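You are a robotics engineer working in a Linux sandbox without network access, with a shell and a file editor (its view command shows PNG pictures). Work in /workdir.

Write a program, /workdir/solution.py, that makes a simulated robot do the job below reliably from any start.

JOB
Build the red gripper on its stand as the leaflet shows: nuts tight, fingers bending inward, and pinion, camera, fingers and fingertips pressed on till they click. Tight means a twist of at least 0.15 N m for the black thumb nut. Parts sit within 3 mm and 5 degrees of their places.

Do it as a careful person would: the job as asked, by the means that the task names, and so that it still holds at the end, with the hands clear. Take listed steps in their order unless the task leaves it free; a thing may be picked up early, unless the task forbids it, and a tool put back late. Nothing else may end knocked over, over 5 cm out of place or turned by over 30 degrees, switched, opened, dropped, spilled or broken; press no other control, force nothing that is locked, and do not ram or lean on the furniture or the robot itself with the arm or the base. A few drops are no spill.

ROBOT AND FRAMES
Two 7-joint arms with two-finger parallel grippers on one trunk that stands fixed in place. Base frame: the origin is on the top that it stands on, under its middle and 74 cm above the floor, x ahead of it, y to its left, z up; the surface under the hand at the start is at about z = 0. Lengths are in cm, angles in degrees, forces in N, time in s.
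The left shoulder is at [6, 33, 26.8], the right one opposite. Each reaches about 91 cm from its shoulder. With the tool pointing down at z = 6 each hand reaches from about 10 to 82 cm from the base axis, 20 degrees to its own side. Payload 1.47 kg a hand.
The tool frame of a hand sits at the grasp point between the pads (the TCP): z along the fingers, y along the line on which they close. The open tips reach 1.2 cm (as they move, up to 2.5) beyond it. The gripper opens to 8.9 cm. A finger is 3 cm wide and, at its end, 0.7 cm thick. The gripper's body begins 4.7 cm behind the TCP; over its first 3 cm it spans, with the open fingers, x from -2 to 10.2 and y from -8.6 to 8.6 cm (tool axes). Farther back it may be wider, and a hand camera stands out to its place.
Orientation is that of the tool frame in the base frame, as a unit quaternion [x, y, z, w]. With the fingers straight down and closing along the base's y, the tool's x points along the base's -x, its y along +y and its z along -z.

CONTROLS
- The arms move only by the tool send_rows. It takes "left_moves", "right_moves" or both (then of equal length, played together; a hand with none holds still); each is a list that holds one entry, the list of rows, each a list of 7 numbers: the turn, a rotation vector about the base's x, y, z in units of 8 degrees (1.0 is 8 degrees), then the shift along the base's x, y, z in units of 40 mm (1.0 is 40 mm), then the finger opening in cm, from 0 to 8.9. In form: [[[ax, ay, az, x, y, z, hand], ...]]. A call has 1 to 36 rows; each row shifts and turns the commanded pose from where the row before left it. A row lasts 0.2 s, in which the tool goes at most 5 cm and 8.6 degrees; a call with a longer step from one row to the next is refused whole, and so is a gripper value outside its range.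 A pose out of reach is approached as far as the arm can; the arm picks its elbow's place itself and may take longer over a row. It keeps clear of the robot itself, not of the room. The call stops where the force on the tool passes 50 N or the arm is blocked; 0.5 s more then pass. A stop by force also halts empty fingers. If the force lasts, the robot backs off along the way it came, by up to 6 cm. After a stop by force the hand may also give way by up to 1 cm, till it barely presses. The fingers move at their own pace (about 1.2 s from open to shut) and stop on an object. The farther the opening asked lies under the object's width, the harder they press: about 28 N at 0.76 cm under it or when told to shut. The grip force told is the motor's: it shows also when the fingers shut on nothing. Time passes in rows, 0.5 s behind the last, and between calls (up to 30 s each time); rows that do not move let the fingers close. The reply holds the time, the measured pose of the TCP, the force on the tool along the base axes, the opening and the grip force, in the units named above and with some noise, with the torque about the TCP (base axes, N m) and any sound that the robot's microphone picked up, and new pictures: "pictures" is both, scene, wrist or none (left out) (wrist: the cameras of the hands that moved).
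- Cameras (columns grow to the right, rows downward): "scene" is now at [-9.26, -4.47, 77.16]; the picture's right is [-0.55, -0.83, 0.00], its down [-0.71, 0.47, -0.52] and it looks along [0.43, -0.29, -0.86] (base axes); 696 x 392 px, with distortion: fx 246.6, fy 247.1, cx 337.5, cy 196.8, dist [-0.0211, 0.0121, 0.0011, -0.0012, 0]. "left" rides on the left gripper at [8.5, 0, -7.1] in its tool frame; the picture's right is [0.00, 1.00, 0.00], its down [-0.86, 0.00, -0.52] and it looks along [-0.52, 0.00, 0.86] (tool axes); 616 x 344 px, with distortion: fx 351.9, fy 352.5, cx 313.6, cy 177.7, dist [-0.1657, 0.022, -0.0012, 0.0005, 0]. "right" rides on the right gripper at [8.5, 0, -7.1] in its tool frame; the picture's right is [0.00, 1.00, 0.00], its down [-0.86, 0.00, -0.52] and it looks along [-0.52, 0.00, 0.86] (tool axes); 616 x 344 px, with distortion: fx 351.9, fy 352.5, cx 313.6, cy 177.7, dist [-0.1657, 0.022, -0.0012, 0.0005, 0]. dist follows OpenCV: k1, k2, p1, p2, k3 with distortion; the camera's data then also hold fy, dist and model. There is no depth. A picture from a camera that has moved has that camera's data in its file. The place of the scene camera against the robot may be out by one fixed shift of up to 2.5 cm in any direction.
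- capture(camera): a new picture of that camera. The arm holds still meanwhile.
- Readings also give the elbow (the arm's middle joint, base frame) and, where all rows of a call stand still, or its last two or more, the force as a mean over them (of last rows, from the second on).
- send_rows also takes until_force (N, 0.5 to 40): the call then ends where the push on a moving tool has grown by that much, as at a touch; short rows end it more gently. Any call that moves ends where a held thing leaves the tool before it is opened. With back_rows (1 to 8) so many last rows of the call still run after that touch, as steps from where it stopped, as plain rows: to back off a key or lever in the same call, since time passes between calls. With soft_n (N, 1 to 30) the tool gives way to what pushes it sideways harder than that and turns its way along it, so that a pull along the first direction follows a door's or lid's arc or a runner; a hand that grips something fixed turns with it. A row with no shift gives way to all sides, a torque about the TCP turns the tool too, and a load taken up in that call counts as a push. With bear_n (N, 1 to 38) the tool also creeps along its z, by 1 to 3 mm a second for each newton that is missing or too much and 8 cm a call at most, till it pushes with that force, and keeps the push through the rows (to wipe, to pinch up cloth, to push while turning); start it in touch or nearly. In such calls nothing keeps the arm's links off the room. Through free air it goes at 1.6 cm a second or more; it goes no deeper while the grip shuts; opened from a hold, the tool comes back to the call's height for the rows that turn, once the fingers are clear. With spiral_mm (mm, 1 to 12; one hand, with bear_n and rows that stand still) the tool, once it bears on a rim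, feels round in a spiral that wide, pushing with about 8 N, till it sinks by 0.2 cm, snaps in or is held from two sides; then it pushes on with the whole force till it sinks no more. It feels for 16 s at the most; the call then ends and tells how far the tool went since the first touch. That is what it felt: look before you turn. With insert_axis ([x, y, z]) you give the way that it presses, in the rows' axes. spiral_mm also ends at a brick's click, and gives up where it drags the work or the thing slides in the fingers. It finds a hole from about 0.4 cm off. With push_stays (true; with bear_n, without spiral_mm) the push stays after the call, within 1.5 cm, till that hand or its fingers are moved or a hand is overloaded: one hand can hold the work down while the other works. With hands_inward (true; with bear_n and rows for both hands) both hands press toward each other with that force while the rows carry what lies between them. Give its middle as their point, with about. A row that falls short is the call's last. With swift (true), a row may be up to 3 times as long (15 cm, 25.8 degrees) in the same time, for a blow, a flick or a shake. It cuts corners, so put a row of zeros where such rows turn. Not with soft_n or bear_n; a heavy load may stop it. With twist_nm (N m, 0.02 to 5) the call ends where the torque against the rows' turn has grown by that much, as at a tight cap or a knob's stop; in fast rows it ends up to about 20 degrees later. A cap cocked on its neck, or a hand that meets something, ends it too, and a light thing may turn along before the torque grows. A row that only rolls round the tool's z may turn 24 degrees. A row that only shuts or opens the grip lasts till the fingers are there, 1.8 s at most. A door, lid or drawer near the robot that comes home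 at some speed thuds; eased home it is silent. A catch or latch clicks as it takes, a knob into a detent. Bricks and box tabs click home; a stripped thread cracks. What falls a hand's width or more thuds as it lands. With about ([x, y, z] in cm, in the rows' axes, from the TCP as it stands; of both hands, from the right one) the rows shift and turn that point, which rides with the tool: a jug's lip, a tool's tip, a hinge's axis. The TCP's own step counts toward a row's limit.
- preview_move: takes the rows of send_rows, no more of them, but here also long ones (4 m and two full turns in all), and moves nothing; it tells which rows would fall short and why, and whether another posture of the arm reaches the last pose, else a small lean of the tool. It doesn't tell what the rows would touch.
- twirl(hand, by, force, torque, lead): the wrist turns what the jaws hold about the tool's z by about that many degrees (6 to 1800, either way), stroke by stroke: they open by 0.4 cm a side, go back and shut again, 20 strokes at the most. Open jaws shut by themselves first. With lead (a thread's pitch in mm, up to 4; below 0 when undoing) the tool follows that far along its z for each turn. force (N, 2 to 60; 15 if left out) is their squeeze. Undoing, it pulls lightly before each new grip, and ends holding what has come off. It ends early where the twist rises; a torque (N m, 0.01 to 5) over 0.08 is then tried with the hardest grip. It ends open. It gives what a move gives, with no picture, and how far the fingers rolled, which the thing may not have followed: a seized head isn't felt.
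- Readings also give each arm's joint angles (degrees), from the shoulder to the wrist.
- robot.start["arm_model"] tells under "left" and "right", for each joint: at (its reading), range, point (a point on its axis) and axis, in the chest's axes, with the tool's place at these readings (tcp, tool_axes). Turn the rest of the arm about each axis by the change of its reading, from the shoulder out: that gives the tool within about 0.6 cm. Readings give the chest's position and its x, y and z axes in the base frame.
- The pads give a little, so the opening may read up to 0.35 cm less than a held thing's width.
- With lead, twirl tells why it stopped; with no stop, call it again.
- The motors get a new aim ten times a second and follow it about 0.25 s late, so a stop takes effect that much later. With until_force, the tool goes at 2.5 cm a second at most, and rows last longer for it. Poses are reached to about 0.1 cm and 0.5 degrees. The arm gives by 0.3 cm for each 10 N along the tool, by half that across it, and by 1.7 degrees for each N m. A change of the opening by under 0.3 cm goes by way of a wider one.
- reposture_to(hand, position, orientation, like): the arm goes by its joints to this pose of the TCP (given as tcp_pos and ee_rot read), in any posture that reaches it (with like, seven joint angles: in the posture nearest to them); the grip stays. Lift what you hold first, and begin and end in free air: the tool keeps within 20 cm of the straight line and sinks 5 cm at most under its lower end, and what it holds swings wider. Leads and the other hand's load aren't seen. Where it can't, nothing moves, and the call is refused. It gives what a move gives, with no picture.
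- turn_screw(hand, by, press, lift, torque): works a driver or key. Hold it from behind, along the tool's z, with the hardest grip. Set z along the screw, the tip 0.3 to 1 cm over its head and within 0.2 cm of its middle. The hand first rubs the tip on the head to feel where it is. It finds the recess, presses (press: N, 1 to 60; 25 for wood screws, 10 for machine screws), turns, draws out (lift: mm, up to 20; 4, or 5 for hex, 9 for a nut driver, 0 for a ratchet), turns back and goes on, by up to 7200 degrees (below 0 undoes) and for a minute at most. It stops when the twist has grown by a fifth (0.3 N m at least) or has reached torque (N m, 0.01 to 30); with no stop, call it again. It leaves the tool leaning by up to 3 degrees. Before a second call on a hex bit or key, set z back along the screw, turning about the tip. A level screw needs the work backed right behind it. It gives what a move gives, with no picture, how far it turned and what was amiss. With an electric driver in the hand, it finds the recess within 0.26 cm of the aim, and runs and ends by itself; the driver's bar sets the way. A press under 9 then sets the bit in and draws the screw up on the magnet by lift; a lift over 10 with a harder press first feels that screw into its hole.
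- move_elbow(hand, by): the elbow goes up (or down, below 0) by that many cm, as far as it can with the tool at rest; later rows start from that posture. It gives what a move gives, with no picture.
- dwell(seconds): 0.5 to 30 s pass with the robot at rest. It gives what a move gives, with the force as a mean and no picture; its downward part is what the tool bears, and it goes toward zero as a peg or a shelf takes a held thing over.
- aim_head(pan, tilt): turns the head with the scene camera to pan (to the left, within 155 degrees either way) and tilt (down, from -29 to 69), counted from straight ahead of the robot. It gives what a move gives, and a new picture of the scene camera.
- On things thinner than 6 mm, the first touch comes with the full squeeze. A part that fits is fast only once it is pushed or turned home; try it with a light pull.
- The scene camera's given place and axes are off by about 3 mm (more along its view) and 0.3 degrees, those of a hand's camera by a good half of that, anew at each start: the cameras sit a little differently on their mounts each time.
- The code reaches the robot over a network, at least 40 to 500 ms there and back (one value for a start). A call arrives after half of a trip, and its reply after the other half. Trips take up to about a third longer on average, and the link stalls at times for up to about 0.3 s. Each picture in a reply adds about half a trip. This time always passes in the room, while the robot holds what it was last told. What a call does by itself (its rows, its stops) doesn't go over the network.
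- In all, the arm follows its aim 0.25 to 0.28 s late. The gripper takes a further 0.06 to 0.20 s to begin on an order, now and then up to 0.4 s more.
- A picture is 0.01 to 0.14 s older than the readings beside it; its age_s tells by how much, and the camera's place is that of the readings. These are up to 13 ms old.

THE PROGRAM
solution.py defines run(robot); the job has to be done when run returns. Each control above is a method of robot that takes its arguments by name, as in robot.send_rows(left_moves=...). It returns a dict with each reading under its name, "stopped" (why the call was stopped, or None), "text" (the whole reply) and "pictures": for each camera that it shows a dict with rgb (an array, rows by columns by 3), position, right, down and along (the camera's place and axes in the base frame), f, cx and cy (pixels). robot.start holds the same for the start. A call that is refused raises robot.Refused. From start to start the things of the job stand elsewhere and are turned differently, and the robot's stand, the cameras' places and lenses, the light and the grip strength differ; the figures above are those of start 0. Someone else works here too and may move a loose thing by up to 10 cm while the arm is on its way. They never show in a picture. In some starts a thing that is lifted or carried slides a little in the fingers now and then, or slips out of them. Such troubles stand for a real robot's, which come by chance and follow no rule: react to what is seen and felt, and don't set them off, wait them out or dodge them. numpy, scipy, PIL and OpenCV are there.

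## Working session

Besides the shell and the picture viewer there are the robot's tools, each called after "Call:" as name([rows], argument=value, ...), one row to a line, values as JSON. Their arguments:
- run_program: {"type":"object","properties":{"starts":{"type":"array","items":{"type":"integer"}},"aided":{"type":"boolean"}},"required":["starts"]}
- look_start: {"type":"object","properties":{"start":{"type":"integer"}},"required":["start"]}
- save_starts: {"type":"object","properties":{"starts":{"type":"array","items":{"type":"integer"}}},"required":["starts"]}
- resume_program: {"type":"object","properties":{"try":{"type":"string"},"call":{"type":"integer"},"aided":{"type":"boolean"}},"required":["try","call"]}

Start 0 reads:
time: 0.0
left_tcp_pos: [39.06, -2.84, 38.15]
left_ee_rot: [0.0, 1.0, 0.0, 0.0]
left_wrist_force: [-0.6, 0.7, 0.4]
left_torque: [0.01, 0.01, -0.02]
left_gripper_width: 8.87
left_grasp_force: 0.0
left_joint angles: [40.6, 3.0, 7.0, 88.2, -0.4, 88.8, -132.4]
left_elbow: [10.39, 27.87, 55.76]
right_tcp_pos: [6.81, -73.05, 36.09]
right_ee_rot: [0.0, 1.0, 0.0, 0.0]
right_wrist_force: [-0.4, 0.1, 0.3]
right_torque: [-0.01, 0.01, -0.01]
right_gripper_width: 8.87
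right_grasp_force: 0.1
right_joint angles: [-87.7, -14.8, -1.0, 110.5, -0.2, 84.3, 91.4]
right_elbow: [5.68, -30.47, 56.14]
chest position: [0.0, -0.01, 26.79]
chest axes: [[1.0, -0.0004, 0.0], [0.0004, 1.0, 0.0], [0.0, 0.0, 1.0]]
head pan, tilt: [-33.6, 58.8]
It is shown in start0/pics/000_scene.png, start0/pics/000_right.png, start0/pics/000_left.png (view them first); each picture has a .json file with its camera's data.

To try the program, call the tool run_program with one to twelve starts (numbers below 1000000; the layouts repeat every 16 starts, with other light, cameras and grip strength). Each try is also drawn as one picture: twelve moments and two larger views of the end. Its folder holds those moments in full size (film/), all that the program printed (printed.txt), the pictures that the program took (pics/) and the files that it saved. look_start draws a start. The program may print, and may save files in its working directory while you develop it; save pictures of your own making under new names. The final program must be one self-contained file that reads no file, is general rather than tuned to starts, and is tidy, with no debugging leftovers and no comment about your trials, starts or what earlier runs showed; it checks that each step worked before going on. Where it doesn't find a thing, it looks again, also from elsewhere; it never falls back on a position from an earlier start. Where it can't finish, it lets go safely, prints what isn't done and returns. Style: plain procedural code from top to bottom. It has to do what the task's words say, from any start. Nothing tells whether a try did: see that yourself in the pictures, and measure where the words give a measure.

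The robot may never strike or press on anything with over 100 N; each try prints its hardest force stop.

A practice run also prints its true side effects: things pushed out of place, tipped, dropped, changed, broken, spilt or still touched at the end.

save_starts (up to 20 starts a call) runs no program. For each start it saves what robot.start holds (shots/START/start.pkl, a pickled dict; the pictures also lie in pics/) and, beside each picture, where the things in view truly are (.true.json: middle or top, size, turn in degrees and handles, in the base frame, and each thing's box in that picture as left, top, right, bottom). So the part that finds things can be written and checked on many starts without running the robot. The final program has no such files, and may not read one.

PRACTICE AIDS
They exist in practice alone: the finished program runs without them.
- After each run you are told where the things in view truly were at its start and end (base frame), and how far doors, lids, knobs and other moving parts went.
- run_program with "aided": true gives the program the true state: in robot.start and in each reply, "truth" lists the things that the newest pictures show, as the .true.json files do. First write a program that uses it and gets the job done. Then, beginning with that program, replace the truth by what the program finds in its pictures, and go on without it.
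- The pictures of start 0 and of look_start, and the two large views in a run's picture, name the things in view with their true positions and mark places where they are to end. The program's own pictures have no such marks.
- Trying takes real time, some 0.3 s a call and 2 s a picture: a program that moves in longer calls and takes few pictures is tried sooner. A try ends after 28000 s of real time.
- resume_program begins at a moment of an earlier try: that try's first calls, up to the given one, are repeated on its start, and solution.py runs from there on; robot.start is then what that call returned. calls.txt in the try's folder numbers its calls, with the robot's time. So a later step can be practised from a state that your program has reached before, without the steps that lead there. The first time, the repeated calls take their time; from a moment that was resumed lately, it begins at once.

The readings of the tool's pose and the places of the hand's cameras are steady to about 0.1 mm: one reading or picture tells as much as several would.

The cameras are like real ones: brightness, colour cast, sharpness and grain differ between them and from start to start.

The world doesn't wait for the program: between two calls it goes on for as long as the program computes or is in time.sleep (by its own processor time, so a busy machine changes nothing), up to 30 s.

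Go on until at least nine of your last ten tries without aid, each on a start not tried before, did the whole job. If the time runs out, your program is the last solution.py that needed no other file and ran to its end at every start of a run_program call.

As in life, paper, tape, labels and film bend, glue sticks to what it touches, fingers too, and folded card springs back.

```bash
cd /workdir; ls -laR . | head -60; nproc; free -g; python3 -V; pip list 2>/dev/null | head -60
```

```text
.:
total 16
drwxr-xr-x  4 agent agent 4096 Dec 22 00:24 .
drwxr-xr-x 22 root  root  4096 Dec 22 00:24 ..
drwxr-xr-x  2 agent agent 4096 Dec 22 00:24 pics
drwxr-xr-x  3 agent agent 4096 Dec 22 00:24 start0

./pics:
total 8
drwxr-xr-x 2 agent agent 4096 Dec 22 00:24 .
drwxr-xr-x 4 agent agent 4096 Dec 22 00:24 ..

./start0:
total 12
drwxr-xr-x 3 agent agent 4096 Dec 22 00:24 .
drwxr-xr-x 4 agent agent 4096 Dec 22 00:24 ..
drwxr-xr-x 2 agent agent 4096 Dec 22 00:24 pics

./start0/pics:
total 928
drwxr-xr-x 2 agent agent   4096 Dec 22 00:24 .
drwxr-xr-x 3 agent agent   4096 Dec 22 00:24 ..
-rw-r--r-- 1 agent agent    267 Jan  1  1970 000_left.json
-rw-r--r-- 1 agent agent 278574 Jan  1  1970 000_left.png
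-rw-r--r-- 1 agent agent    271 Jan  1  1970 000_right.json
-rw-r--r-- 1 agent agent 254958 Jan  1  1970 000_right.png
-rw-r--r-- 1 agent agent    275 Jan  1  1970 000_scene.json
-rw-r--r-- 1 agent agent 385499 Jan  1  1970 000_scene.png
2
               total        used        free      shared  buff/cache   available
Mem:               3           0           3           0           0           3
Swap:              0           0           0
Python 3.13.15
```

View /workdir/start0/pics/000_scene.png

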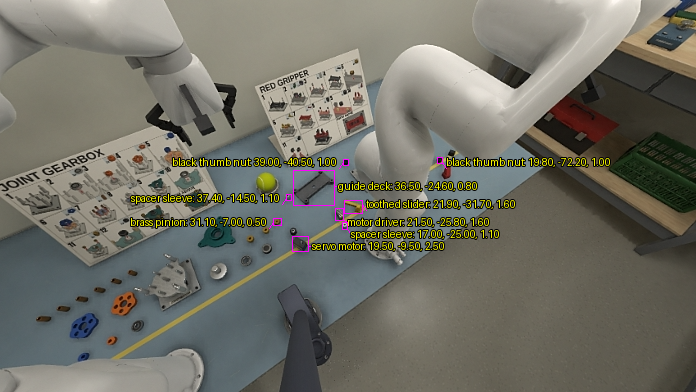

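View /workdir/start0/pics/000_right.png

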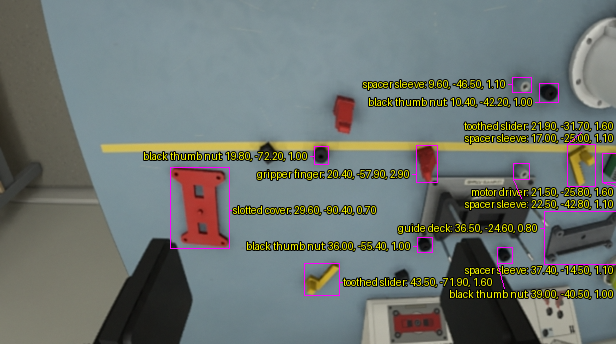

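View /workdir/start0/pics/000_left.png

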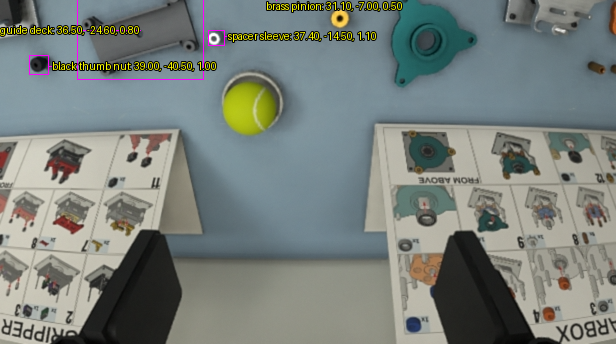

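Call:
save_starts(starts=[0,1,2,3,4,5,6,7,8,9,10,11,12,13,14,15])

```text
shots/0: start.pkl, pics/000_scene.true.json, pics/000_right.true.json, pics/000_left.true.json
shots/1: start.pkl, pics/000_scene.true.json, pics/000_right.true.json, pics/000_left.true.json
shots/2: start.pkl, pics/000_scene.true.json, pics/000_right.true.json, pics/000_left.true.json
shots/3: start.pkl, pics/000_scene.true.json, pics/000_right.true.json, pics/000_left.true.json
shots/4: start.pkl, pics/000_scene.true.json, pics/000_right.true.json, pics/000_left.true.json
shots/5: start.pkl, pics/000_scene.true.json, pics/000_right.true.json, pics/000_left.true.json
shots/6: start.pkl, pics/000_scene.true.json, pics/000_right.true.json, pics/000_left.true.json
shots/7: start.pkl, pics/000_scene.true.json, pics/000_right.true.json, pics/000_left.true.json
shots/8: start.pkl, pics/000_scene.true.json, pics/000_right.true.json, pics/000_left.true.json
shots/9: start.pkl, pics/000_scene.true.json, pics/000_right.true.json, pics/000_left.true.json
shots/10: start.pkl, pics/000_scene.true.json, pics/000_right.true.json, pics/000_left.true.json
shots/11: start.pkl, pics/000_scene.true.json, pics/000_right.true.json, pics/000_left.true.json
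shots/12: start.pkl, pics/000_scene.true.json, pics/000_right.true.json, pics/000_left.true.json
shots/13: start.pkl, pics/000_scene.true.json, pics/000_right.true.json, pics/000_left.true.json
shots/14: start.pkl, pics/000_scene.true.json, pics/000_right.true.json, pics/000_left.true.json
shots/15: start.pkl, pics/000_scene.true.json, pics/000_right.true.json, pics/000_left.true.json
```

```bash
cd /workdir; ls shots/0 shots/0/pics; cat shots/0/pics/000_right.true.json; echo; cat shots/0/pics/000_scene.true.json; python3 -c "
import pickle
d=pickle.load(open('shots/0/start.pkl','rb'))
for k,v in d.items():
    if k=='pictures':
        for c,p in v.items(): print(c,{a:(b if a!='rgb' else b.shape) for a,b in p.items()})
    else: print(k,repr(v))
"
```

```text
shots/0:
pics
start.pkl

shots/0/pics:
000_left.json
000_left.png
000_left.true.json
000_right.json
000_right.png
000_right.true.json
000_scene.json
000_scene.png
000_scene.true.json
{"time_s": 0.0, "things": [{"name": "servo motor", "centre": [19.5, -9.5, 2.5], "size": [4.0, 2.2, 5.0], "yaw": -153.0, "tilt": 0, "foot_top_z": [0.0, 5.0]}, {"name": "motor driver", "centre": [21.5, -25.8, 1.6], "size": [1.2, 3.4, 3.2], "yaw": 85.0, "tilt": 0, "foot_top_z": [0.0, 3.2], "box": [602, 153, 628, 182]}, {"name": "spacer sleeve", "centre": [9.6, -46.5, 1.1], "size": [1.4, 1.4, 2.2], "yaw": 87.0, "tilt": 0, "foot_top_z": [0.0, 2.2], "box": [512, 77, 531, 92]}, {"name": "spacer sleeve", "centre": [37.4, -14.5, 1.1], "size": [1.4, 1.4, 2.2], "yaw": -113.0, "tilt": 0, "foot_top_z": [0.0, 2.2], "box": [617, 232, 631, 247]}, {"name": "spacer sleeve", "centre": [17.0, -25.0, 1.1], "size": [1.4, 1.4, 2.2], "yaw": 29.0, "tilt": 0, "foot_top_z": [0.0, 2.2], "box": [618, 133, 635, 148]}, {"name": "spacer sleeve", "centre": [22.5, -42.8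, 1.1], "size": [1.4, 1.4, 2.2], "yaw": 40.0, "tilt": 0, "foot_top_z": [0.0, 2.2], "box": [513, 163, 529, 179]}, {"name": "guide deck", "centre": [36.5, -24.6, 0.8], "size": [14.0, 7.8, 1.6], "yaw": -79.0, "tilt": 0, "foot_top_z": [0.0, 1.6], "box": [544, 211, 622, 264]}, {"name": "slotted cover", "centre": [29.6, -90.4, 0.7], "size": [14.0, 7.8, 1.4], "yaw": -5.0, "tilt": 0, "foot_top_z": [0.0, 1.4], "box": [170, 167, 229, 248]}, {"name": "toothed slider", "centre": [21.9, -31.7, 1.6], "size": [6.5, 2.9, 3.1], "yaw": 37.0, "tilt": 0, "foot_top_z": [0.0, 3.1], "box": [567, 144, 595, 186]}, {"name": "toothed slider", "centre": [43.5, -71.9, 1.6], "size": [6.5, 2.9, 3.1], "yaw": 148.0, "tilt": 0, "foot_top_z": [0.0, 3.1], "box": [304, 263, 339, 295]}, {"name": "black thumb nut", "centre": [36.0, -55.4, 1.0], "size": [2.0, 2.0, 2.0], "yaw": -125.0, "tilt": 0, "foot_top_z": [0.0, 2.0], "box": [417, 237, 432, 252]}, {"name": "black thumb nut", "centre": [19.8, -72.2, 1.0], "size": [2.0, 2.0, 2.0], "yaw": 57.0, "tilt": 0, "foot_top_z": [0.0, 2.0], "box": [314, 146, 328, 164]}, {"name": "black thumb nut", "centre": [39.0, -40.5, 1.0], "size": [2.0, 2.0, 2.0], "yaw": 45.0, "tilt": 0, "foot_top_z": [0.0, 2.0], "box": [497, 247, 512, 263]}, {"name": "black thumb nut", "centre": [10.4, -42.2, 1.0], "size": [2.0, 2.0, 2.0], "yaw": -1.0, "tilt": 0, "foot_top_z": [0.0, 2.0], "box": [539, 83, 558, 102]}, {"name": "brass pinion", "centre": [31.1, -7.0, 0.5], "size": [2.0, 2.0, 0.9], "yaw": 81.0, "tilt": 0, "foot_top_z": [0.0, 0.9]}, {"name": "gripper finger", "centre": [20.4, -57.9, 2.9], "size": [2.8, 2.2, 5.8], "yaw": -70.0, "tilt": 0, "foot_top_z": [0.0, 5.8], "box": [416, 145, 437, 182]}]}
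{"time_s": 0.0, "things": [{"name": "servo motor", "centre": [19.5, -9.5, 2.5], "size": [4.0, 2.2, 5.0], "yaw": -153.0, "tilt": 0, "foot_top_z": [0.0, 5.0], "box": [292, 236, 308, 251]}, {"name": "motor driver", "centre": [21.5, -25.8, 1.6], "size": [1.2, 3.4, 3.2], "yaw": 85.0, "tilt": 0, "foot_top_z": [0.0, 3.2], "box": [335, 208, 343, 220]}, {"name": "spacer sleeve", "centre": [9.6, -46.5, 1.1], "size": [1.4, 1.4, 2.2], "yaw": 87.0, "tilt": 0, "foot_top_z": [0.0, 2.2]}, {"name": "spacer sleeve", "centre": [37.4, -14.5, 1.1], "size": [1.4, 1.4, 2.2], "yaw": -113.0, "tilt": 0, "foot_top_z": [0.0, 2.2], "box": [286, 194, 291, 200]}, {"name": "spacer sleeve", "centre": [17.0, -25.0, 1.1], "size": [1.4, 1.4, 2.2], "yaw": 29.0, "tilt": 0, "foot_top_z": [0.0, 2.2], "box": [342, 222, 347, 229]}, {"name": "spacer sleeve", "centre": [22.5, -42.8, 1.1], "size": [1.4, 1.4, 2.2], "yaw": 40.0, "tilt": 0, "foot_top_z": [0.0, 2.2]}, {"name": "guide deck", "centre": [36.5, -24.6, 0.8], "size": [14.0, 7.8, 1.6], "yaw": -79.0, "tilt": 0, "foot_top_z": [0.0, 1.6], "box": [293, 170, 334, 205]}, {"name": "slotted cover", "centre": [29.6, -90.4, 0.7], "size": [14.0, 7.8, 1.4], "yaw": -5.0, "tilt": 0, "foot_top_z": [0.0, 1.4]}, {"name": "toothed slider", "centre": [21.9, -31.7, 1.6], "size": [6.5, 2.9, 3.1], "yaw": 37.0, "tilt": 0, "foot_top_z": [0.0, 3.1], "box": [344, 200, 362, 213]}, {"name": "toothed slider", "centre": [43.5, -71.9, 1.6], "size": [6.5, 2.9, 3.1], "yaw": 148.0, "tilt": 0, "foot_top_z": [0.0, 3.1]}, {"name": "black thumb nut", "centre": [36.0, -55.4, 1.0], "size": [2.0, 2.0, 2.0], "yaw": -125.0, "tilt": 0, "foot_top_z": [0.0, 2.0]}, {"name": "black thumb nut", "centre": [19.8, -72.2, 1.0], "size": [2.0, 2.0, 2.0], "yaw": 57.0, "tilt": 0, "foot_top_z": [0.0, 2.0], "box": [437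, 157, 442, 163]}, {"name": "black thumb nut", "centre": [39.0, -40.5, 1.0], "size": [2.0, 2.0, 2.0], "yaw": 45.0, "tilt": 0, "foot_top_z": [0.0, 2.0], "box": [343, 159, 348, 165]}, {"name": "black thumb nut", "centre": [10.4, -42.2, 1.0], "size": [2.0, 2.0, 2.0], "yaw": -1.0, "tilt": 0, "foot_top_z": [0.0, 2.0]}, {"name": "brass pinion", "centre": [31.1, -7.0, 0.5], "size": [2.0, 2.0, 0.9], "yaw": 81.0, "tilt": 0, "foot_top_z": [0.0, 0.9], "box": [273, 218, 281, 225]}, {"name": "gripper finger", "centre": [20.4, -57.9, 2.9], "size": [2.8, 2.2, 5.8], "yaw": -70.0, "tilt": 0, "foot_top_z": [0.0, 5.8]}]}stopped None
text 'time: 0.0\nleft_tcp_pos: [39.06, -2.84, 38.15]\nleft_ee_rot: [0.0, 1.0, 0.0, 0.0]\nleft_wrist_force: [-0.6, 0.7, 0.4]\nleft_torque: [0.01, 0.01, -0.02]\nleft_gripper_width: 8.87\nleft_grasp_force: 0.0\nleft_joint angles: [40.6, 3.0, 7.0, 88.2, -0.4, 88.8, -132.4]\nleft_elbow: [10.39, 27.87, 55.76]\nright_tcp_pos: [6.81, -73.05, 36.09]\nright_ee_rot: [0.0, 1.0, 0.0, 0.0]\nright_wrist_force: [-0.4, 0.1, 0.3]\nright_torque: [-0.01, 0.01, -0.01]\nright_gripper_width: 8.87\nright_grasp_force: 0.1\nright_joint angles: [-87.7, -14.8, -1.0, 110.5, -0.2, 84.3, 91.4]\nright_elbow: [5.68, -30.47, 56.14]\nchest position: [0.0, -0.01, 26.79]\nchest axes: [[1.0, -0.0004, 0.0], [0.0004, 1.0, 0.0], [0.0, 0.0, 1.0]]\nhead pan, tilt: [-33.6, 58.8]'
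time 0.0
left_tcp_pos [39.06, -2.84, 38.15]
left_ee_rot [0.0, 1.0, 0.0, 0.0]
left_wrist_force [-0.6, 0.7, 0.4]
left_torque [0.01, 0.01, -0.02]
left_gripper_width 8.87
left_grasp_force 0.0
left_joint angles [40.6, 3.0, 7.0, 88.2, -0.4, 88.8, -132.4]
left_elbow [10.39, 27.87, 55.76]
right_tcp_pos [6.81, -73.05, 36.09]
right_ee_rot [0.0, 1.0, 0.0, 0.0]
right_wrist_force [-0.4, 0.1, 0.3]
right_torque [-0.01, 0.01, -0.01]
right_gripper_width 8.87
right_grasp_force 0.1
right_joint angles [-87.7, -14.8, -1.0, 110.5, -0.2, 84.3, 91.4]
right_elbow [5.68, -30.47, 56.14]
chest position [0.0, -0.01, 26.79]
chest axes [[1.0, -0.0004, 0.0], [0.0004, 1.0, 0.0], [0.0, 0.0, 1.0]]
head pan, tilt [-33.6, 58.8]
scene {'position': array([-9.26, -4.47, 77.16]), 'right': array([-0.5536, -0.8328,  0.    ]), 'down': array([-0.7127,  0.4737, -0.5173]), 'along': array([ 0.4308, -0.2864, -0.8558]), 'f': 246.6, 'cx': 337.5, 'cy': 196.8, 'fy': 247.1, 'dist': array([-0.0211,  0.0121,  0.0011, -0.0012,  0.    ]), 'model': 'radial', 'age_s': 0.025, 'rgb': (392, 696, 3)}
right {'position': array([ -1.64, -73.08,  43.11]), 'right': array([8.0e-04, 1.0e+00, 1.8e-03]), 'down': array([ 0.8564, -0.0017,  0.5163]), 'along': array([ 0.5163,  0.0011, -0.8564]), 'f': 351.9, 'cx': 313.6, 'cy': 177.7, 'fy': 352.5, 'dist': array([-0.1657,  0.022 , -0.0012,  0.0005,  0.    ]), 'model': 'radial', 'age_s': 0.037, 'rgb': (344, 616, 3)}
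left {'position': array([30.49, -2.98, 45.31]), 'right': array([0.0012, 1.    , 0.0019]), 'down': array([ 0.8565, -0.002 ,  0.5161]), 'along': array([ 0.5161,  0.001 , -0.8565]), 'f': 351.9, 'cx': 313.6, 'cy': 177.7, 'fy': 352.5, 'dist': array([-0.1657,  0.022 , -0.0012,  0.0005,  0.    ]), 'model': 'radial', 'age_s': 0.03, 'rgb': (344, 616, 3)}
arm_model {'left': {'at': [40.59, 2.98, 7.0, 88.21, -0.36, 88.84, -132.44], 'range': [[-175.0, 175.0], [-116.0, 118.0], [-175.0, 175.0], [-3.0, 181.0], [-175.0, 175.0], [-95.0, 178.0], [-175.0, 175.0]], 'point': [[6.0, 33.0, 0.0], [6.0, 33.0, 0.0], [7.15, 32.01, 29.26], [10.69, 28.14, 28.99], [33.93, 2.77, 36.05], [33.93, 2.77, 36.05], [39.05, -2.84, 26.35]], 'axis': [[0.0, 0.0, -1.0], [0.6507, 0.7594, 0.0], [-0.0394, 0.0338, -0.9987], [0.7382, 0.6745, -0.0063], [-0.6743, 0.7382, 0.0203], [0.7383, 0.6745, 0.0], [0.0, 0.0, 1.0]], 'slides': [False, False, False, False, False, False, False], 'tcp': [39.05, -2.84, 11.37], 'tool_axes': [[-1.0, 0.0004, 0.0], [0.0004, 1.0, 0.0], [0.0, 0.0, -1.0]]}, 'right': {'at': [-87.68, -14.79, -0.96, 110.52, -0.25, 84.27, 91.41], 'range': [[-175.0, 175.0], [-116.0, 118.0], [-175.0, 175.0], [-3.0, 181.0], [-175.0, 175.0], [-95.0, 178.0], [-175.0, 175.0]], 'point': [[6.0, -33.0, 0.0], [6.0, -33.0, 0.0], [5.7, -25.53, 28.33], [5.81, -30.6, 29.67], [6.64, -65.44, 33.97], [6.64, -65.44, 33.97], [6.83, -73.04, 24.27]], 'axis': [[0.0, 0.0, 1.0], [0.9992, 0.0405, 0.0], [-0.0103, 0.2551, 0.9669], [0.9997, 0.0243, 0.0043], [0.0246, -0.9947, -0.0998], [0.9997, 0.0247, 0.0], [0.0, -0.0001, -1.0]], 'slides': [False, False, False, False, False, False, False], 'tcp': [6.83, -73.04, 9.29], 'tool_axes': [[-1.0, -0.0001, 0.0], [-0.0001, 1.0, -0.0001], [0.0, -0.0001, -1.0]]}}
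```

Call:
look_start(start=1)

```text
time: 0.0
left_tcp_pos: [35.78, 40.87, 37.47]
left_ee_rot: [0.001, 1.0, 0.0, 0.0]
left_wrist_force: [-0.2, 0.4, -0.7]
left_torque: [0.0, -0.04, 0.02]
left_gripper_width: 8.88
left_grasp_force: 0.1
left_joint angles: [-50.6, -36.2, 23.6, 121.5, 13.7, 92.2, 149.3]
left_elbow: [-1.03, 21.46, 53.22]
right_tcp_pos: [39.0, 3.4, 31.86]
right_ee_rot: [0.0, 1.0, 0.0, 0.0]
right_wrist_force: [0.0, 0.3, 0.0]
right_torque: [0.01, 0.0, -0.04]
right_gripper_width: 8.87
right_grasp_force: 0.1
right_joint angles: [42.9, 2.3, 5.0, 99.3, -0.2, 78.4, -132.0]
right_elbow: [10.53, -28.72, 56.0]
chest position: [0.0, -0.02, 26.82]
chest axes: [[1.0, -0.0004, 0.0], [0.0004, 1.0, 0.0], [0.0, 0.0, 1.0]]
head pan, tilt: [2.8, 66.0]
pictures: runs/002_start1/pics/000_scene.png, runs/002_start1/pics/000_right.png, runs/002_start1/pics/000_left.png
```

View /workdir/runs/002_start1/pics/000_scene.png

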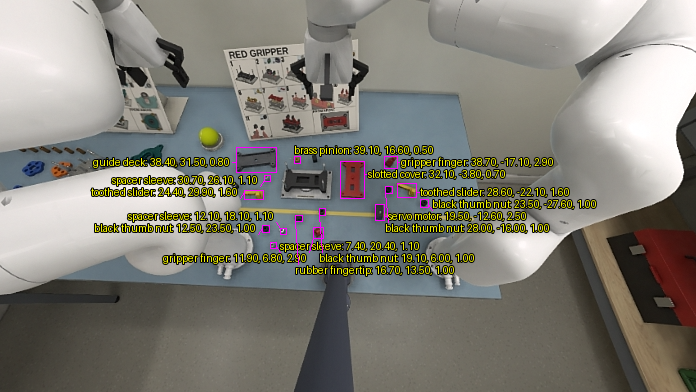

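```bash
cd /workdir; mkdir -p dev v; python3 -c "
import pickle, numpy as np, cv2, json,glob
ims=[]
for s in range(16):
    d=pickle.load(open(f'shots/{s}/start.pkl','rb'))
    print(s,d['left_tcp_pos'],d['left_ee_rot'],d['right_tcp_pos'],d['right_ee_rot'],d['head pan, tilt'],d['chest position'],d['chest axes'][0], d['pictures']['scene']['rgb'].shape,d['pictures']['left']['rgb'].shape, d['pictures']['left']['f'],d['pictures']['right']['f'])
    ims.append(cv2.resize(d['pictures']['scene']['rgb'][:,:,::-1],(696,392)))
for k in range(4):
    cv2.imwrite(f'v/sc{k}.png',np.vstack([np.hstack(ims[4*k:4*k+2]),np.hstack(ims[4*k+2:4*k+4])]))
for s in range(16):
    T={}
    for f in glob.glob(f'shots/{s}/pics/*.true.json'):
        for t in json.load(open(f))['things']:
            T[(t['name'],tuple(t['centre']))]=t
    print('---',s)
    for k in sorted(T): print('  ',k[0],T[k]['centre'],T[k]['size'],T[k]['yaw'],T[k]['tilt'], {a:b for a,b in T[k].items() if a not in ('name','centre','size','yaw','tilt','box','foot_top_z')} or '')
" > dev/layouts.txt; head -120 dev/layouts.txt
```

```text
0 [39.06, -2.84, 38.15] [0.0, 1.0, 0.0, 0.0] [6.81, -73.05, 36.09] [0.0, 1.0, 0.0, 0.0] [-33.6, 58.8] [0.0, -0.01, 26.79] [1.0, -0.0004, 0.0] (392, 696, 3) (344, 616, 3) 351.9 351.9
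1 [35.78, 40.87, 37.47] [0.001, 1.0, 0.0, 0.0] [39.0, 3.4, 31.86] [0.0, 1.0, 0.0, 0.0] [2.8, 66.0] [0.0, -0.02, 26.82] [1.0, -0.0004, 0.0] (392, 696, 3) (344, 616, 3) 351.9 351.9
2 [37.5, 27.14, 34.43] [0.0, 1.0, 0.0, 0.0] [31.73, -4.58, 38.41] [0.0, 1.0, 0.0, 0.0] [12.3, 63.2] [-0.01, 0.01, 26.8] [1.0, -0.0004, 0.0] (392, 696, 3) (344, 616, 3) 351.9 351.9
3 [46.23, 1.92, 34.51] [0.0, 1.0, 0.0, 0.0] [20.29, -70.41, 34.47] [0.0, 1.0, 0.0, 0.0] [-22.9, 61.0] [-0.0, -0.0, 26.81] [1.0, 0.0, 0.0] (392, 696, 3) (344, 616, 3) 351.9 351.9
4 [40.05, 50.04, 32.12] [0.0, 1.0, 0.0, 0.0] [38.89, 4.72, 30.93] [0.001, 1.0, 0.0, 0.0] [24.5, 64.8] [-0.01, -0.01, 26.78] [1.0, -0.0004, 0.0] (392, 696, 3) (344, 616, 3) 351.9 351.9
5 [32.39, 39.52, 36.35] [0.0, 1.0, 0.0, 0.0] [38.68, 6.08, 32.73] [0.0, 1.0, 0.0, 0.0] [9.6, 67.4] [0.02, 0.0, 26.8] [1.0, 0.0, 0.0] (392, 696, 3) (344, 616, 3) 351.9 351.9
6 [31.85, -3.43, 38.76] [0.0, 1.0, 0.0, 0.0] [6.82, -73.05, 34.44] [0.0, 1.0, 0.0, 0.0] [-30.7, 61.8] [0.0, 0.0, 26.82] [1.0, 0.0, 0.0] (392, 696, 3) (344, 616, 3) 351.9 351.9
7 [35.3, 37.66, 33.46] [0.0, 1.0, 0.0, 0.0] [38.89, 4.53, 27.99] [0.0, 1.0, 0.0, 0.0] [19.6, 65.6] [-0.02, -0.01, 26.8] [1.0, 0.0, 0.0] (392, 696, 3) (344, 616, 3) 351.9 351.9
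8 [36.4, 45.83, 32.45] [0.0, 1.0, 0.0, 0.0] [38.9, 4.63, 29.91] [0.0, 1.0, 0.0, 0.0] [15.8, 67.9] [0.01, -0.0, 26.81] [1.0, 0.0, 0.0] (392, 696, 3) (344, 616, 3) 351.9 351.9
9 [31.68, -4.86, 37.95] [0.0, 1.0, 0.0, 0.0] [6.81, -73.04, 32.27] [0.0, 1.0, 0.0, 0.0] [-50.4, 58.2] [-0.01, -0.0, 26.8] [1.0, -0.0004, 0.0] (392, 696, 3) (344, 616, 3) 351.9 351.9
10 [36.06, 50.67, 37.03] [0.0, 1.0, 0.0, 0.0] [31.61, 5.29, 37.09] [0.0, 1.0, 0.0, 0.0] [20.9, 66.0] [-0.0, 0.01, 26.8] [1.0, 0.0, 0.0] (392, 696, 3) (344, 616, 3) 351.9 351.9
11 [34.25, 38.51, 36.18] [0.0, 1.0, 0.0, 0.0] [38.91, 4.53, 33.36] [0.001, 1.0, 0.0, 0.0] [22.1, 66.2] [0.0, -0.0, 26.81] [1.0, -0.0004, 0.0] (392, 696, 3) (344, 616, 3) 351.9 351.9
12 [45.06, 46.74, 38.09] [0.0, 1.0, 0.0, 0.0] [46.25, 1.5, 34.54] [0.0, 1.0, 0.0, 0.0] [7.1, 65.3] [-0.02, -0.01, 26.78] [1.0, -0.0004, 0.0] (392, 696, 3) (344, 616, 3) 351.9 351.9
13 [38.64, -6.27, 33.87] [0.0, 1.0, 0.0, 0.0] [35.7, -42.9, 37.81] [0.0, 1.0, 0.0, 0.0] [-22.0, 61.4] [0.01, 0.01, 26.81] [1.0, 0.0, 0.0] (392, 696, 3) (344, 616, 3) 351.9 351.9
14 [37.64, 50.08, 29.49] [0.001, 1.0, 0.0, 0.001] [39.16, -0.17, 38.55] [0.001, 1.0, 0.0, 0.0] [9.5, 69.3] [0.02, -0.01, 26.8] [1.0, -0.0004, 0.0] (392, 696, 3) (344, 616, 3) 351.9 351.9
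15 [37.35, 52.08, 35.94] [0.0, 1.0, 0.0, 0.0] [45.54, 8.28, 29.97] [0.0, 1.0, 0.0, 0.0] [0.6, 68.8] [0.0, -0.01, 26.81] [1.0, 0.0, 0.0] (392, 696, 3) (344, 616, 3) 351.9 351.9
--- 0
   black thumb nut [10.4, -42.2, 1.0] [2.0, 2.0, 2.0] -1.0 0 
   black thumb nut [19.8, -72.2, 1.0] [2.0, 2.0, 2.0] 57.0 0 
   black thumb nut [36.0, -55.4, 1.0] [2.0, 2.0, 2.0] -125.0 0 
   black thumb nut [39.0, -40.5, 1.0] [2.0, 2.0, 2.0] 45.0 0 
   brass pinion [31.1, -7.0, 0.5] [2.0, 2.0, 0.9] 81.0 0 
   gripper finger [20.4, -57.9, 2.9] [2.8, 2.2, 5.8] -70.0 0 
   guide deck [36.5, -24.6, 0.8] [14.0, 7.8, 1.6] -79.0 0 
   motor driver [21.5, -25.8, 1.6] [1.2, 3.4, 3.2] 85.0 0 
   servo motor [19.5, -9.5, 2.5] [4.0, 2.2, 5.0] -153.0 0 
   slotted cover [29.6, -90.4, 0.7] [14.0, 7.8, 1.4] -5.0 0 
   spacer sleeve [9.6, -46.5, 1.1] [1.4, 1.4, 2.2] 87.0 0 
   spacer sleeve [17.0, -25.0, 1.1] [1.4, 1.4, 2.2] 29.0 0 
   spacer sleeve [22.5, -42.8, 1.1] [1.4, 1.4, 2.2] 40.0 0 
   spacer sleeve [37.4, -14.5, 1.1] [1.4, 1.4, 2.2] -113.0 0 
   toothed slider [21.9, -31.7, 1.6] [6.5, 2.9, 3.1] 37.0 0 
   toothed slider [43.5, -71.9, 1.6] [6.5, 2.9, 3.1] 148.0 0 
--- 1
   black thumb nut [12.5, 23.5, 1.0] [2.0, 2.0, 2.0] -150.0 0 
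   black thumb nut [19.1, 6.0, 1.0] [2.0, 2.0, 2.0] -164.0 0 
   black thumb nut [23.5, -27.6, 1.0] [2.0, 2.0, 2.0] -173.0 0 
   black thumb nut [28.0, -16.0, 1.0] [2.0, 2.0, 2.0] 85.0 0 
   brass pinion [39.1, 16.6, 0.5] [2.0, 2.0, 0.9] 148.0 0 
   gripper finger [11.9, 6.8, 2.9] [2.8, 2.2, 5.8] -147.0 0 
   gripper finger [38.7, -17.1, 2.9] [2.8, 2.2, 5.8] -127.0 0 
   guide deck [38.4, 31.5, 0.8] [14.0, 7.8, 1.6] -80.0 0 
   rubber fingertip [16.7, 13.5, 1.0] [1.5, 2.1, 2.0] -179.0 0 
   servo motor [19.5, -12.6, 2.5] [4.0, 2.2, 5.0] 179.0 0 
   slotted cover [32.1, -3.8, 0.7] [14.0, 7.8, 1.4] 179.0 0 
   spacer sleeve [7.4, 20.4, 1.1] [1.4, 1.4, 2.2] 151.0 0 
   spacer sleeve [12.1, 18.1, 1.1] [1.4, 1.4, 2.2] -71.0 0 
   spacer sleeve [30.7, 26.1, 1.1] [1.4, 1.4, 2.2] -50.0 0 
   toothed slider [24.4, 29.9, 1.6] [6.5, 2.9, 3.1] 94.0 0 
   toothed slider [28.6, -22.1, 1.6] [6.5, 2.9, 3.1] 70.0 0 
--- 2
   black thumb nut [14.4, 8.7, 1.0] [2.0, 2.0, 2.0] 172.0 0 
   black thumb nut [22.9, -4.8, 1.0] [2.0, 2.0, 2.0] 102.0 0 
   black thumb nut [24.3, -17.3, 1.0] [2.0, 2.0, 2.0] -20.0 0 
   black thumb nut [31.2, -22.2, 1.0] [2.0, 2.0, 2.0] 93.0 0 
   brass pinion [32.3, 44.5, 0.5] [2.0, 2.0, 0.9] -173.0 0 
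   gripper finger [10.0, -12.7, 2.9] [2.8, 2.2, 5.8] -160.0 0 
   guide deck [40.5, 21.8, 0.8] [14.0, 7.8, 1.6] -79.0 0 
   motor driver [53.9, 37.5, 1.6] [1.2, 3.4, 3.2] -63.0 0 
   servo motor [41.0, 7.0, 2.5] [4.0, 2.2, 5.0] -159.0 0 
   slotted cover [36.1, -6.4, 0.7] [14.0, 7.8, 1.4] -70.0 0 
   spacer sleeve [15.2, 24.3, 1.1] [1.4, 1.4, 2.2] 101.0 0 
   spacer sleeve [19.4, 11.1, 1.1] [1.4, 1.4, 2.2] -27.0 0 
   spacer sleeve [24.4, 21.8, 1.1] [1.4, 1.4, 2.2] -92.0 0 
   spacer sleeve [29.6, 25.2, 1.1] [1.4, 1.4, 2.2] 125.0 0 
   toothed slider [15.4, 1.9, 1.6] [6.5, 2.9, 3.1] -150.0 0 
   toothed slider [20.9, 34.0, 1.6] [6.5, 2.9, 3.1] -60.0 0 
--- 3
   black thumb nut [22.3, -52.0, 1.0] [2.0, 2.0, 2.0] 154.0 0 
   black thumb nut [23.2, -34.0, 1.0] [2.0, 2.0, 2.0] 65.0 0 
   black thumb nut [24.9, -17.7, 1.0] [2.0, 2.0, 2.0] -86.0 0 
   black thumb nut [28.8, -62.5, 1.0] [2.0, 2.0, 2.0] 139.0 0 
   brass pinion [18.4, -17.6, 0.5] [2.0, 2.0, 0.9] -164.0 0 
   gripper finger [7.1, -21.3, 2.9] [2.8, 2.2, 5.8] -93.0 0 
   guide deck [37.0, -10.3, 0.8] [14.0, 7.8, 1.6] -86.0 0 
   motor driver [11.3, -12.4, 1.6] [1.2, 3.4, 3.2] -15.0 0 
   servo motor [17.1, -24.9, 2.5] [4.0, 2.2, 5.0] -86.0 0 
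   slotted cover [32.7, -45.2, 0.7] [14.0, 7.8, 1.4] -9.0 0 
   spacer sleeve [13.9, -19.8, 1.1] [1.4, 1.4, 2.2] -123.0 0 
   spacer sleeve [38.1, -20.7, 1.1] [1.4, 1.4, 2.2] 86.0 0 
   spacer sleeve [38.4, -24.2, 1.1] [1.4, 1.4, 2.2] -17.0 0 
   spacer sleeve [45.2, -8.9, 1.1] [1.4, 1.4, 2.2] -109.0 0 
   toothed slider [21.4, 12.5, 1.6] [6.5, 2.9, 3.1] -46.0 0 
   toothed slider [49.2, -65.9, 1.6] [6.5, 2.9, 3.1] 131.0 0 
--- 4
   black thumb nut [11.7, -10.1, 1.0] [2.0, 2.0, 2.0] 14.0 0 
   black thumb nut [18.3, -13.7, 1.0] [2.0, 2.0, 2.0] 125.0 0 
   black thumb nut [32.2, -17.5, 1.0] [2.0, 2.0, 2.0] -39.0 0 
   black thumb nut [34.3, 26.9, 1.0] [2.0, 2.0, 2.0] 77.0 0 
   brass pinion [38.3, 28.6, 0.5] [2.0, 2.0, 0.9] 179.0 0 
   gripper finger [17.1, 10.5, 2.9] [2.8, 2.2, 5.8] 109.0 0 
   gripper finger [21.3, -7.9, 2.9] [2.8, 2.2, 5.8] -83.0 0 
   guide deck [2.4, 48.2, 0.8] [14.0, 7.8, 1.6] -116.0 0 
   motor driver [39.4, 46.0, 1.6] [1.2, 3.4, 3.2] -92.0 0 
   rubber fingertip [10.6, -0.9, 1.0] [1.5, 2.1, 2.0] 3.0 0 
   rubber fingertip [12.7, 12.4, 1.0] [1.5, 2.1, 2.0] -5.0 0 
   servo motor [20.9, -0.3, 2.5] [4.0, 2.2, 5.0] -135.0 0 
   slotted cover [36.2, -1.0, 0.7] [14.0, 7.8, 1.4] -79.0 0 
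   spacer sleeve [29.2, 29.9, 1.1] [1.4, 1.4, 2.2] -62.0 0 
   spacer sleeve [38.8, 17.6, 1.1] [1.4, 1.4, 2.2] -47.0 0 
   toothed slider [43.5, -14.4, 1.6] [6.5, 2.9, 3.1] -29.0 0 
--- 5
   black thumb nut [5.5, -16.0, 1.0] [2.0, 2.0, 2.0] -26.0 0 
   black thumb nut [6.3, -8.1, 1.0] [2.0, 2.0, 2.0] -110.0 0 
   black thumb nut [21.6, 17.5, 1.0] [2.0, 2.0, 2.0] -177.0 0 
   black thumb nut [34.3, 0.5, 1.0] [2.0, 2.0, 2.0] 82.0 0 
   brass pinion [39.7, 16.2, 0.5] [2.0, 2.0, 0.9] 37.0 0 
   gripper finger [28.4, 28.6, 2.9] [2.8, 2.2, 5.8] -175.0 0 
   guide deck [47.2, 26.8, 0.8] [14.0, 7.8, 1.6] -148.0 0 
   motor driver [50.5, 48.9, 1.6] [1.2, 3.4, 3.2] 43.0 0 
   servo motor [47.1, 57.0, 2.5] [4.0, 2.2, 5.0] 152.0 0 
   slotted cover [15.4, 6.4, 0.7] [14.0, 7.8, 1.4] -146.0 0 
   spacer sleeve [21.9, 26.1, 1.1] [1.4, 1.4, 2.2] -110.0 0 
   spacer sleeve [26.4, 22.5, 1.1] [1.4, 1.4, 2.2] -105.0 0 
   spacer sleeve [34.6, 44.8, 1.1] [1.4, 1.4, 2.2] -6.0 0 
   spacer sleeve [35.1, 27.8, 1.1] [1.4, 1.4, 2.2] 84.0 0 
   toothed slider [4.1, 15.0, 1.6] [6.5, 2.9, 3.1] 52.0 0 
   toothed slider [55.6, 39.7, 1.6] [6.5, 2.9, 3.1] 82.0 0 
--- 6
   black thumb nut [20.6, -38.5, 1.0] [2.0, 2.0, 2.0] 142.0 0 
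```

View /workdir/v/sc0.png

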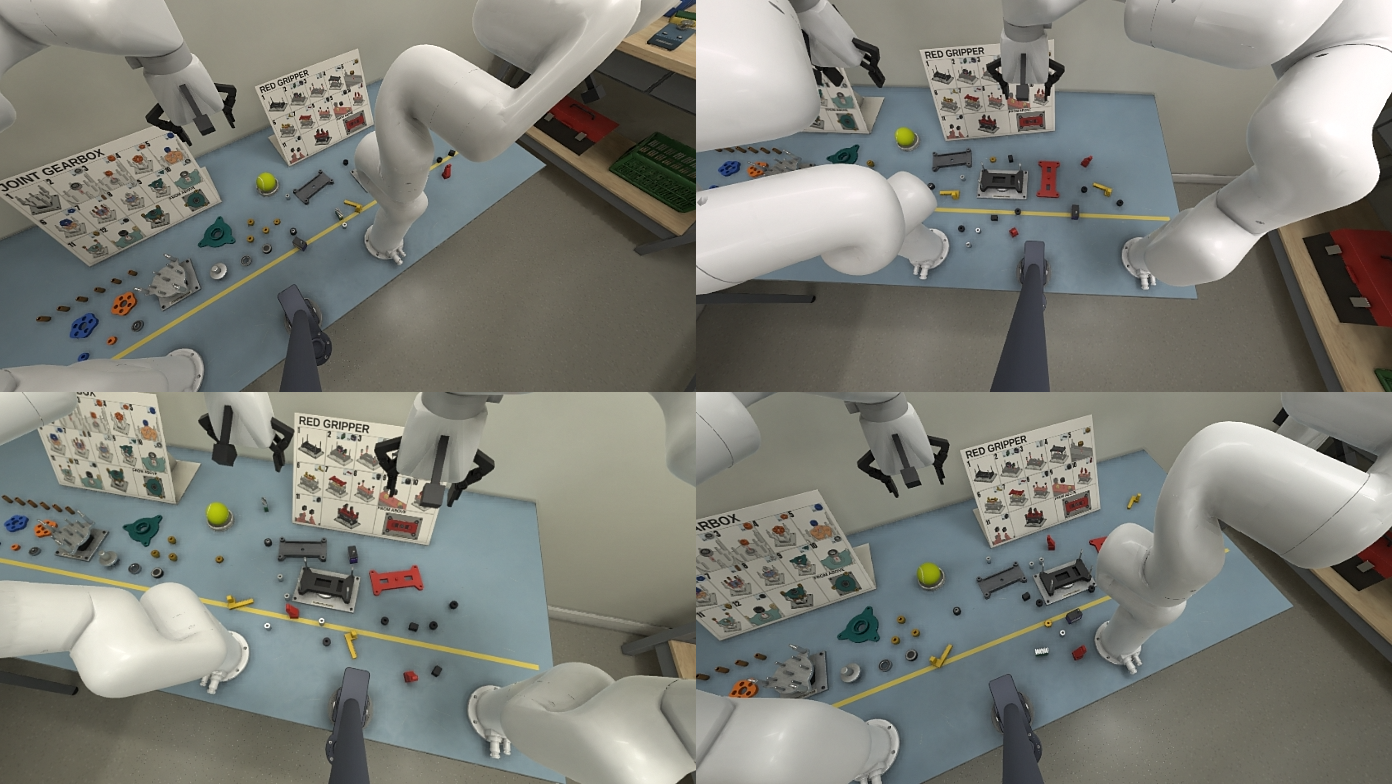

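View /workdir/v/sc1.png

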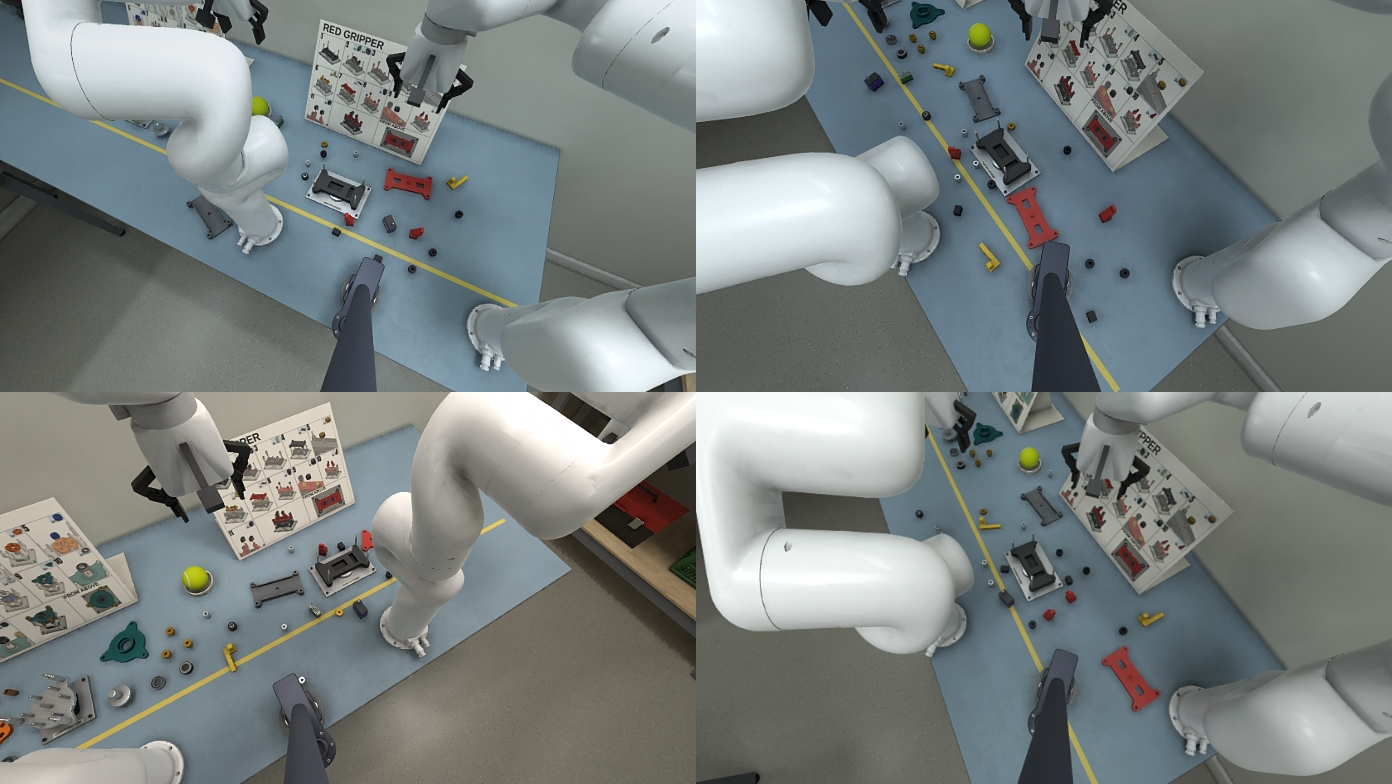

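View /workdir/v/sc2.png

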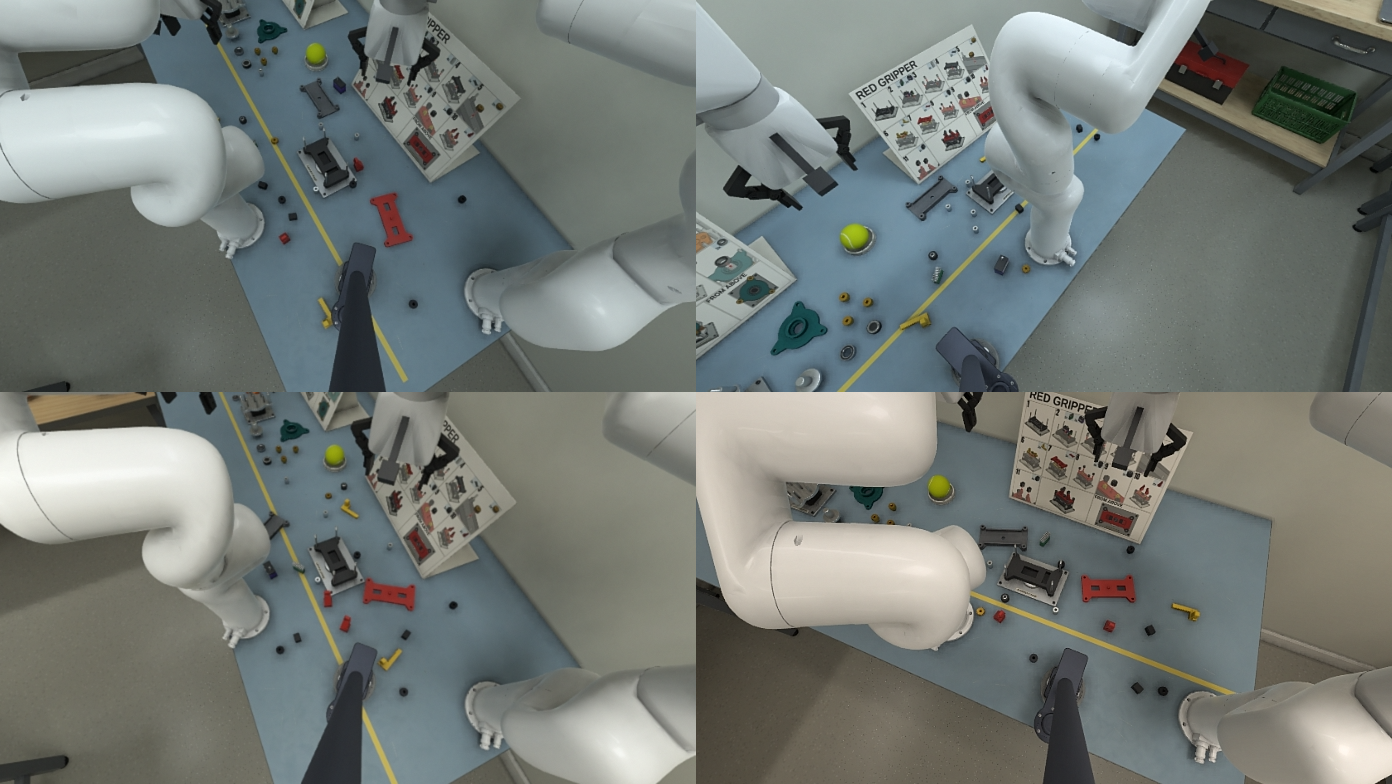

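View /workdir/v/sc3.png

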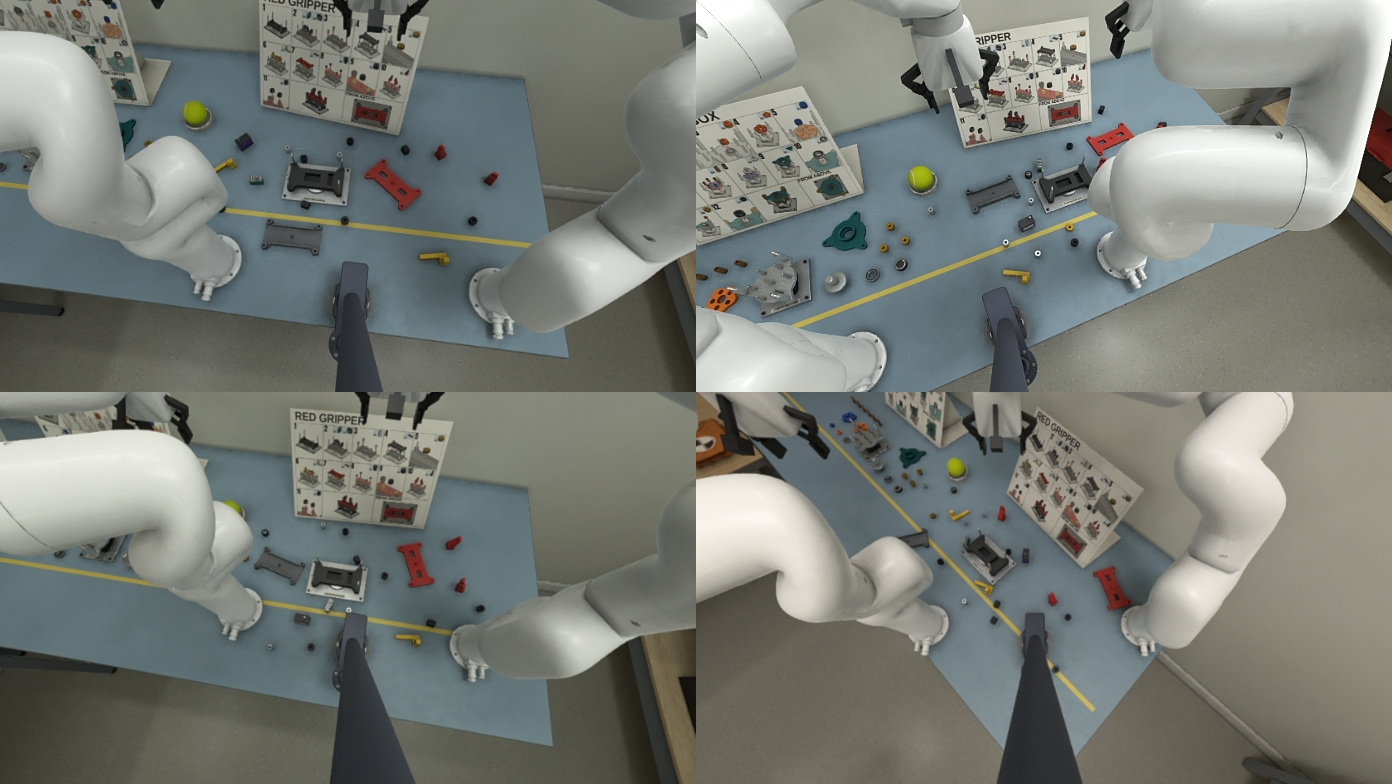

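```bash
cd /workdir; sed -n 120,320p dev/layouts.txt | awk '{print $1,$2,$3}' | sed 's/\[.*//' | sort | uniq -c | sort -rn | head -30; cat > dev/cam.py <<'E'
import numpy as np, cv2, json, pickle
def Kof(p): return np.array([[p['f'],0,p['cx']],[0,p.get('fy',p['f']),p['cy']],[0,0,1.]])
def Rof(p): return np.array([p['right'],p['down'],p['along']],float)
def project(p,X):
    X=np.asarray(X,float); c=(X-np.asarray(p['position']))@Rof(p).T
    x=c[...,0]/c[...,2]; y=c[...,1]/c[...,2]
    k1,k2,p1,p2,k3=p['dist']; r2=x*x+y*y; g=1+r2*(k1+r2*(k2+r2*k3))
    u=x*g+2*p1*x*y+p2*(r2+2*x*x); v=y*g+p1*(r2+2*y*y)+2*p2*x*y
    return np.stack([p['f']*u+p['cx'],p['fy']*v+p['cy']],-1)
def ray(p,uv):
    uv=np.asarray(uv,float).reshape(-1,1,2)
    n=cv2.undistortPointsIter(uv,Kof(p),np.asarray(p['dist'],float),None,None,(3,50,1e-9)).reshape(-1,2)
    return np.c_[n,np.ones(len(n))]@Rof(p)
def onplane(p,uv,z=0):
    d=ray(p,uv); o=np.asarray(p['position']); return o+d*((z-o[2])/d[:,2])[:,None]
def load(path):
    p=json.load(open(path[:-4]+'.json')); p['rgb']=cv2.imread(path)[:,:,::-1].copy(); return p
E
python3 -c "
import sys; sys.path.insert(0,'dev')
from cam import *
d=pickle.load(open('shots/1/start.pkl','rb')); p=d['pictures']['scene']
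print(onplane(p,[[248,141],[358,130],[308,183],[460,95],[500,297],[222,52]]))
cv2.imwrite('v/a.png',cv2.resize(p['rgb'][30:260,200:440,::-1],None,fx=4,fy=4,interpolation=cv2.INTER_CUBIC))
"
```

```text
     39 black thumb nut
     38 spacer sleeve 
     19 toothed slider 
     12 gripper finger 
     10 slotted cover 
     10 motor driver 
     10 guide deck 
      9 servo motor 
      8 brass pinion 
      5 rubber fingertip 
      1 --- 9 
      1 --- 8 
      1 --- 7 
      1 --- 15 
      1 --- 14 
      1 --- 13 
      1 --- 12 
      1 --- 11 
      1 --- 10 
[[ 46.47544472  37.42924274   0.        ]
 [ 53.75590329  -4.62881766   0.        ]
 [ 29.57682957  12.64652172   0.        ]
 [ 74.76065343 -47.9140053    0.        ]
 [ -4.8132099  -47.08980529   0.        ]
 [ 96.79840703  60.07319451   0.        ]]
```

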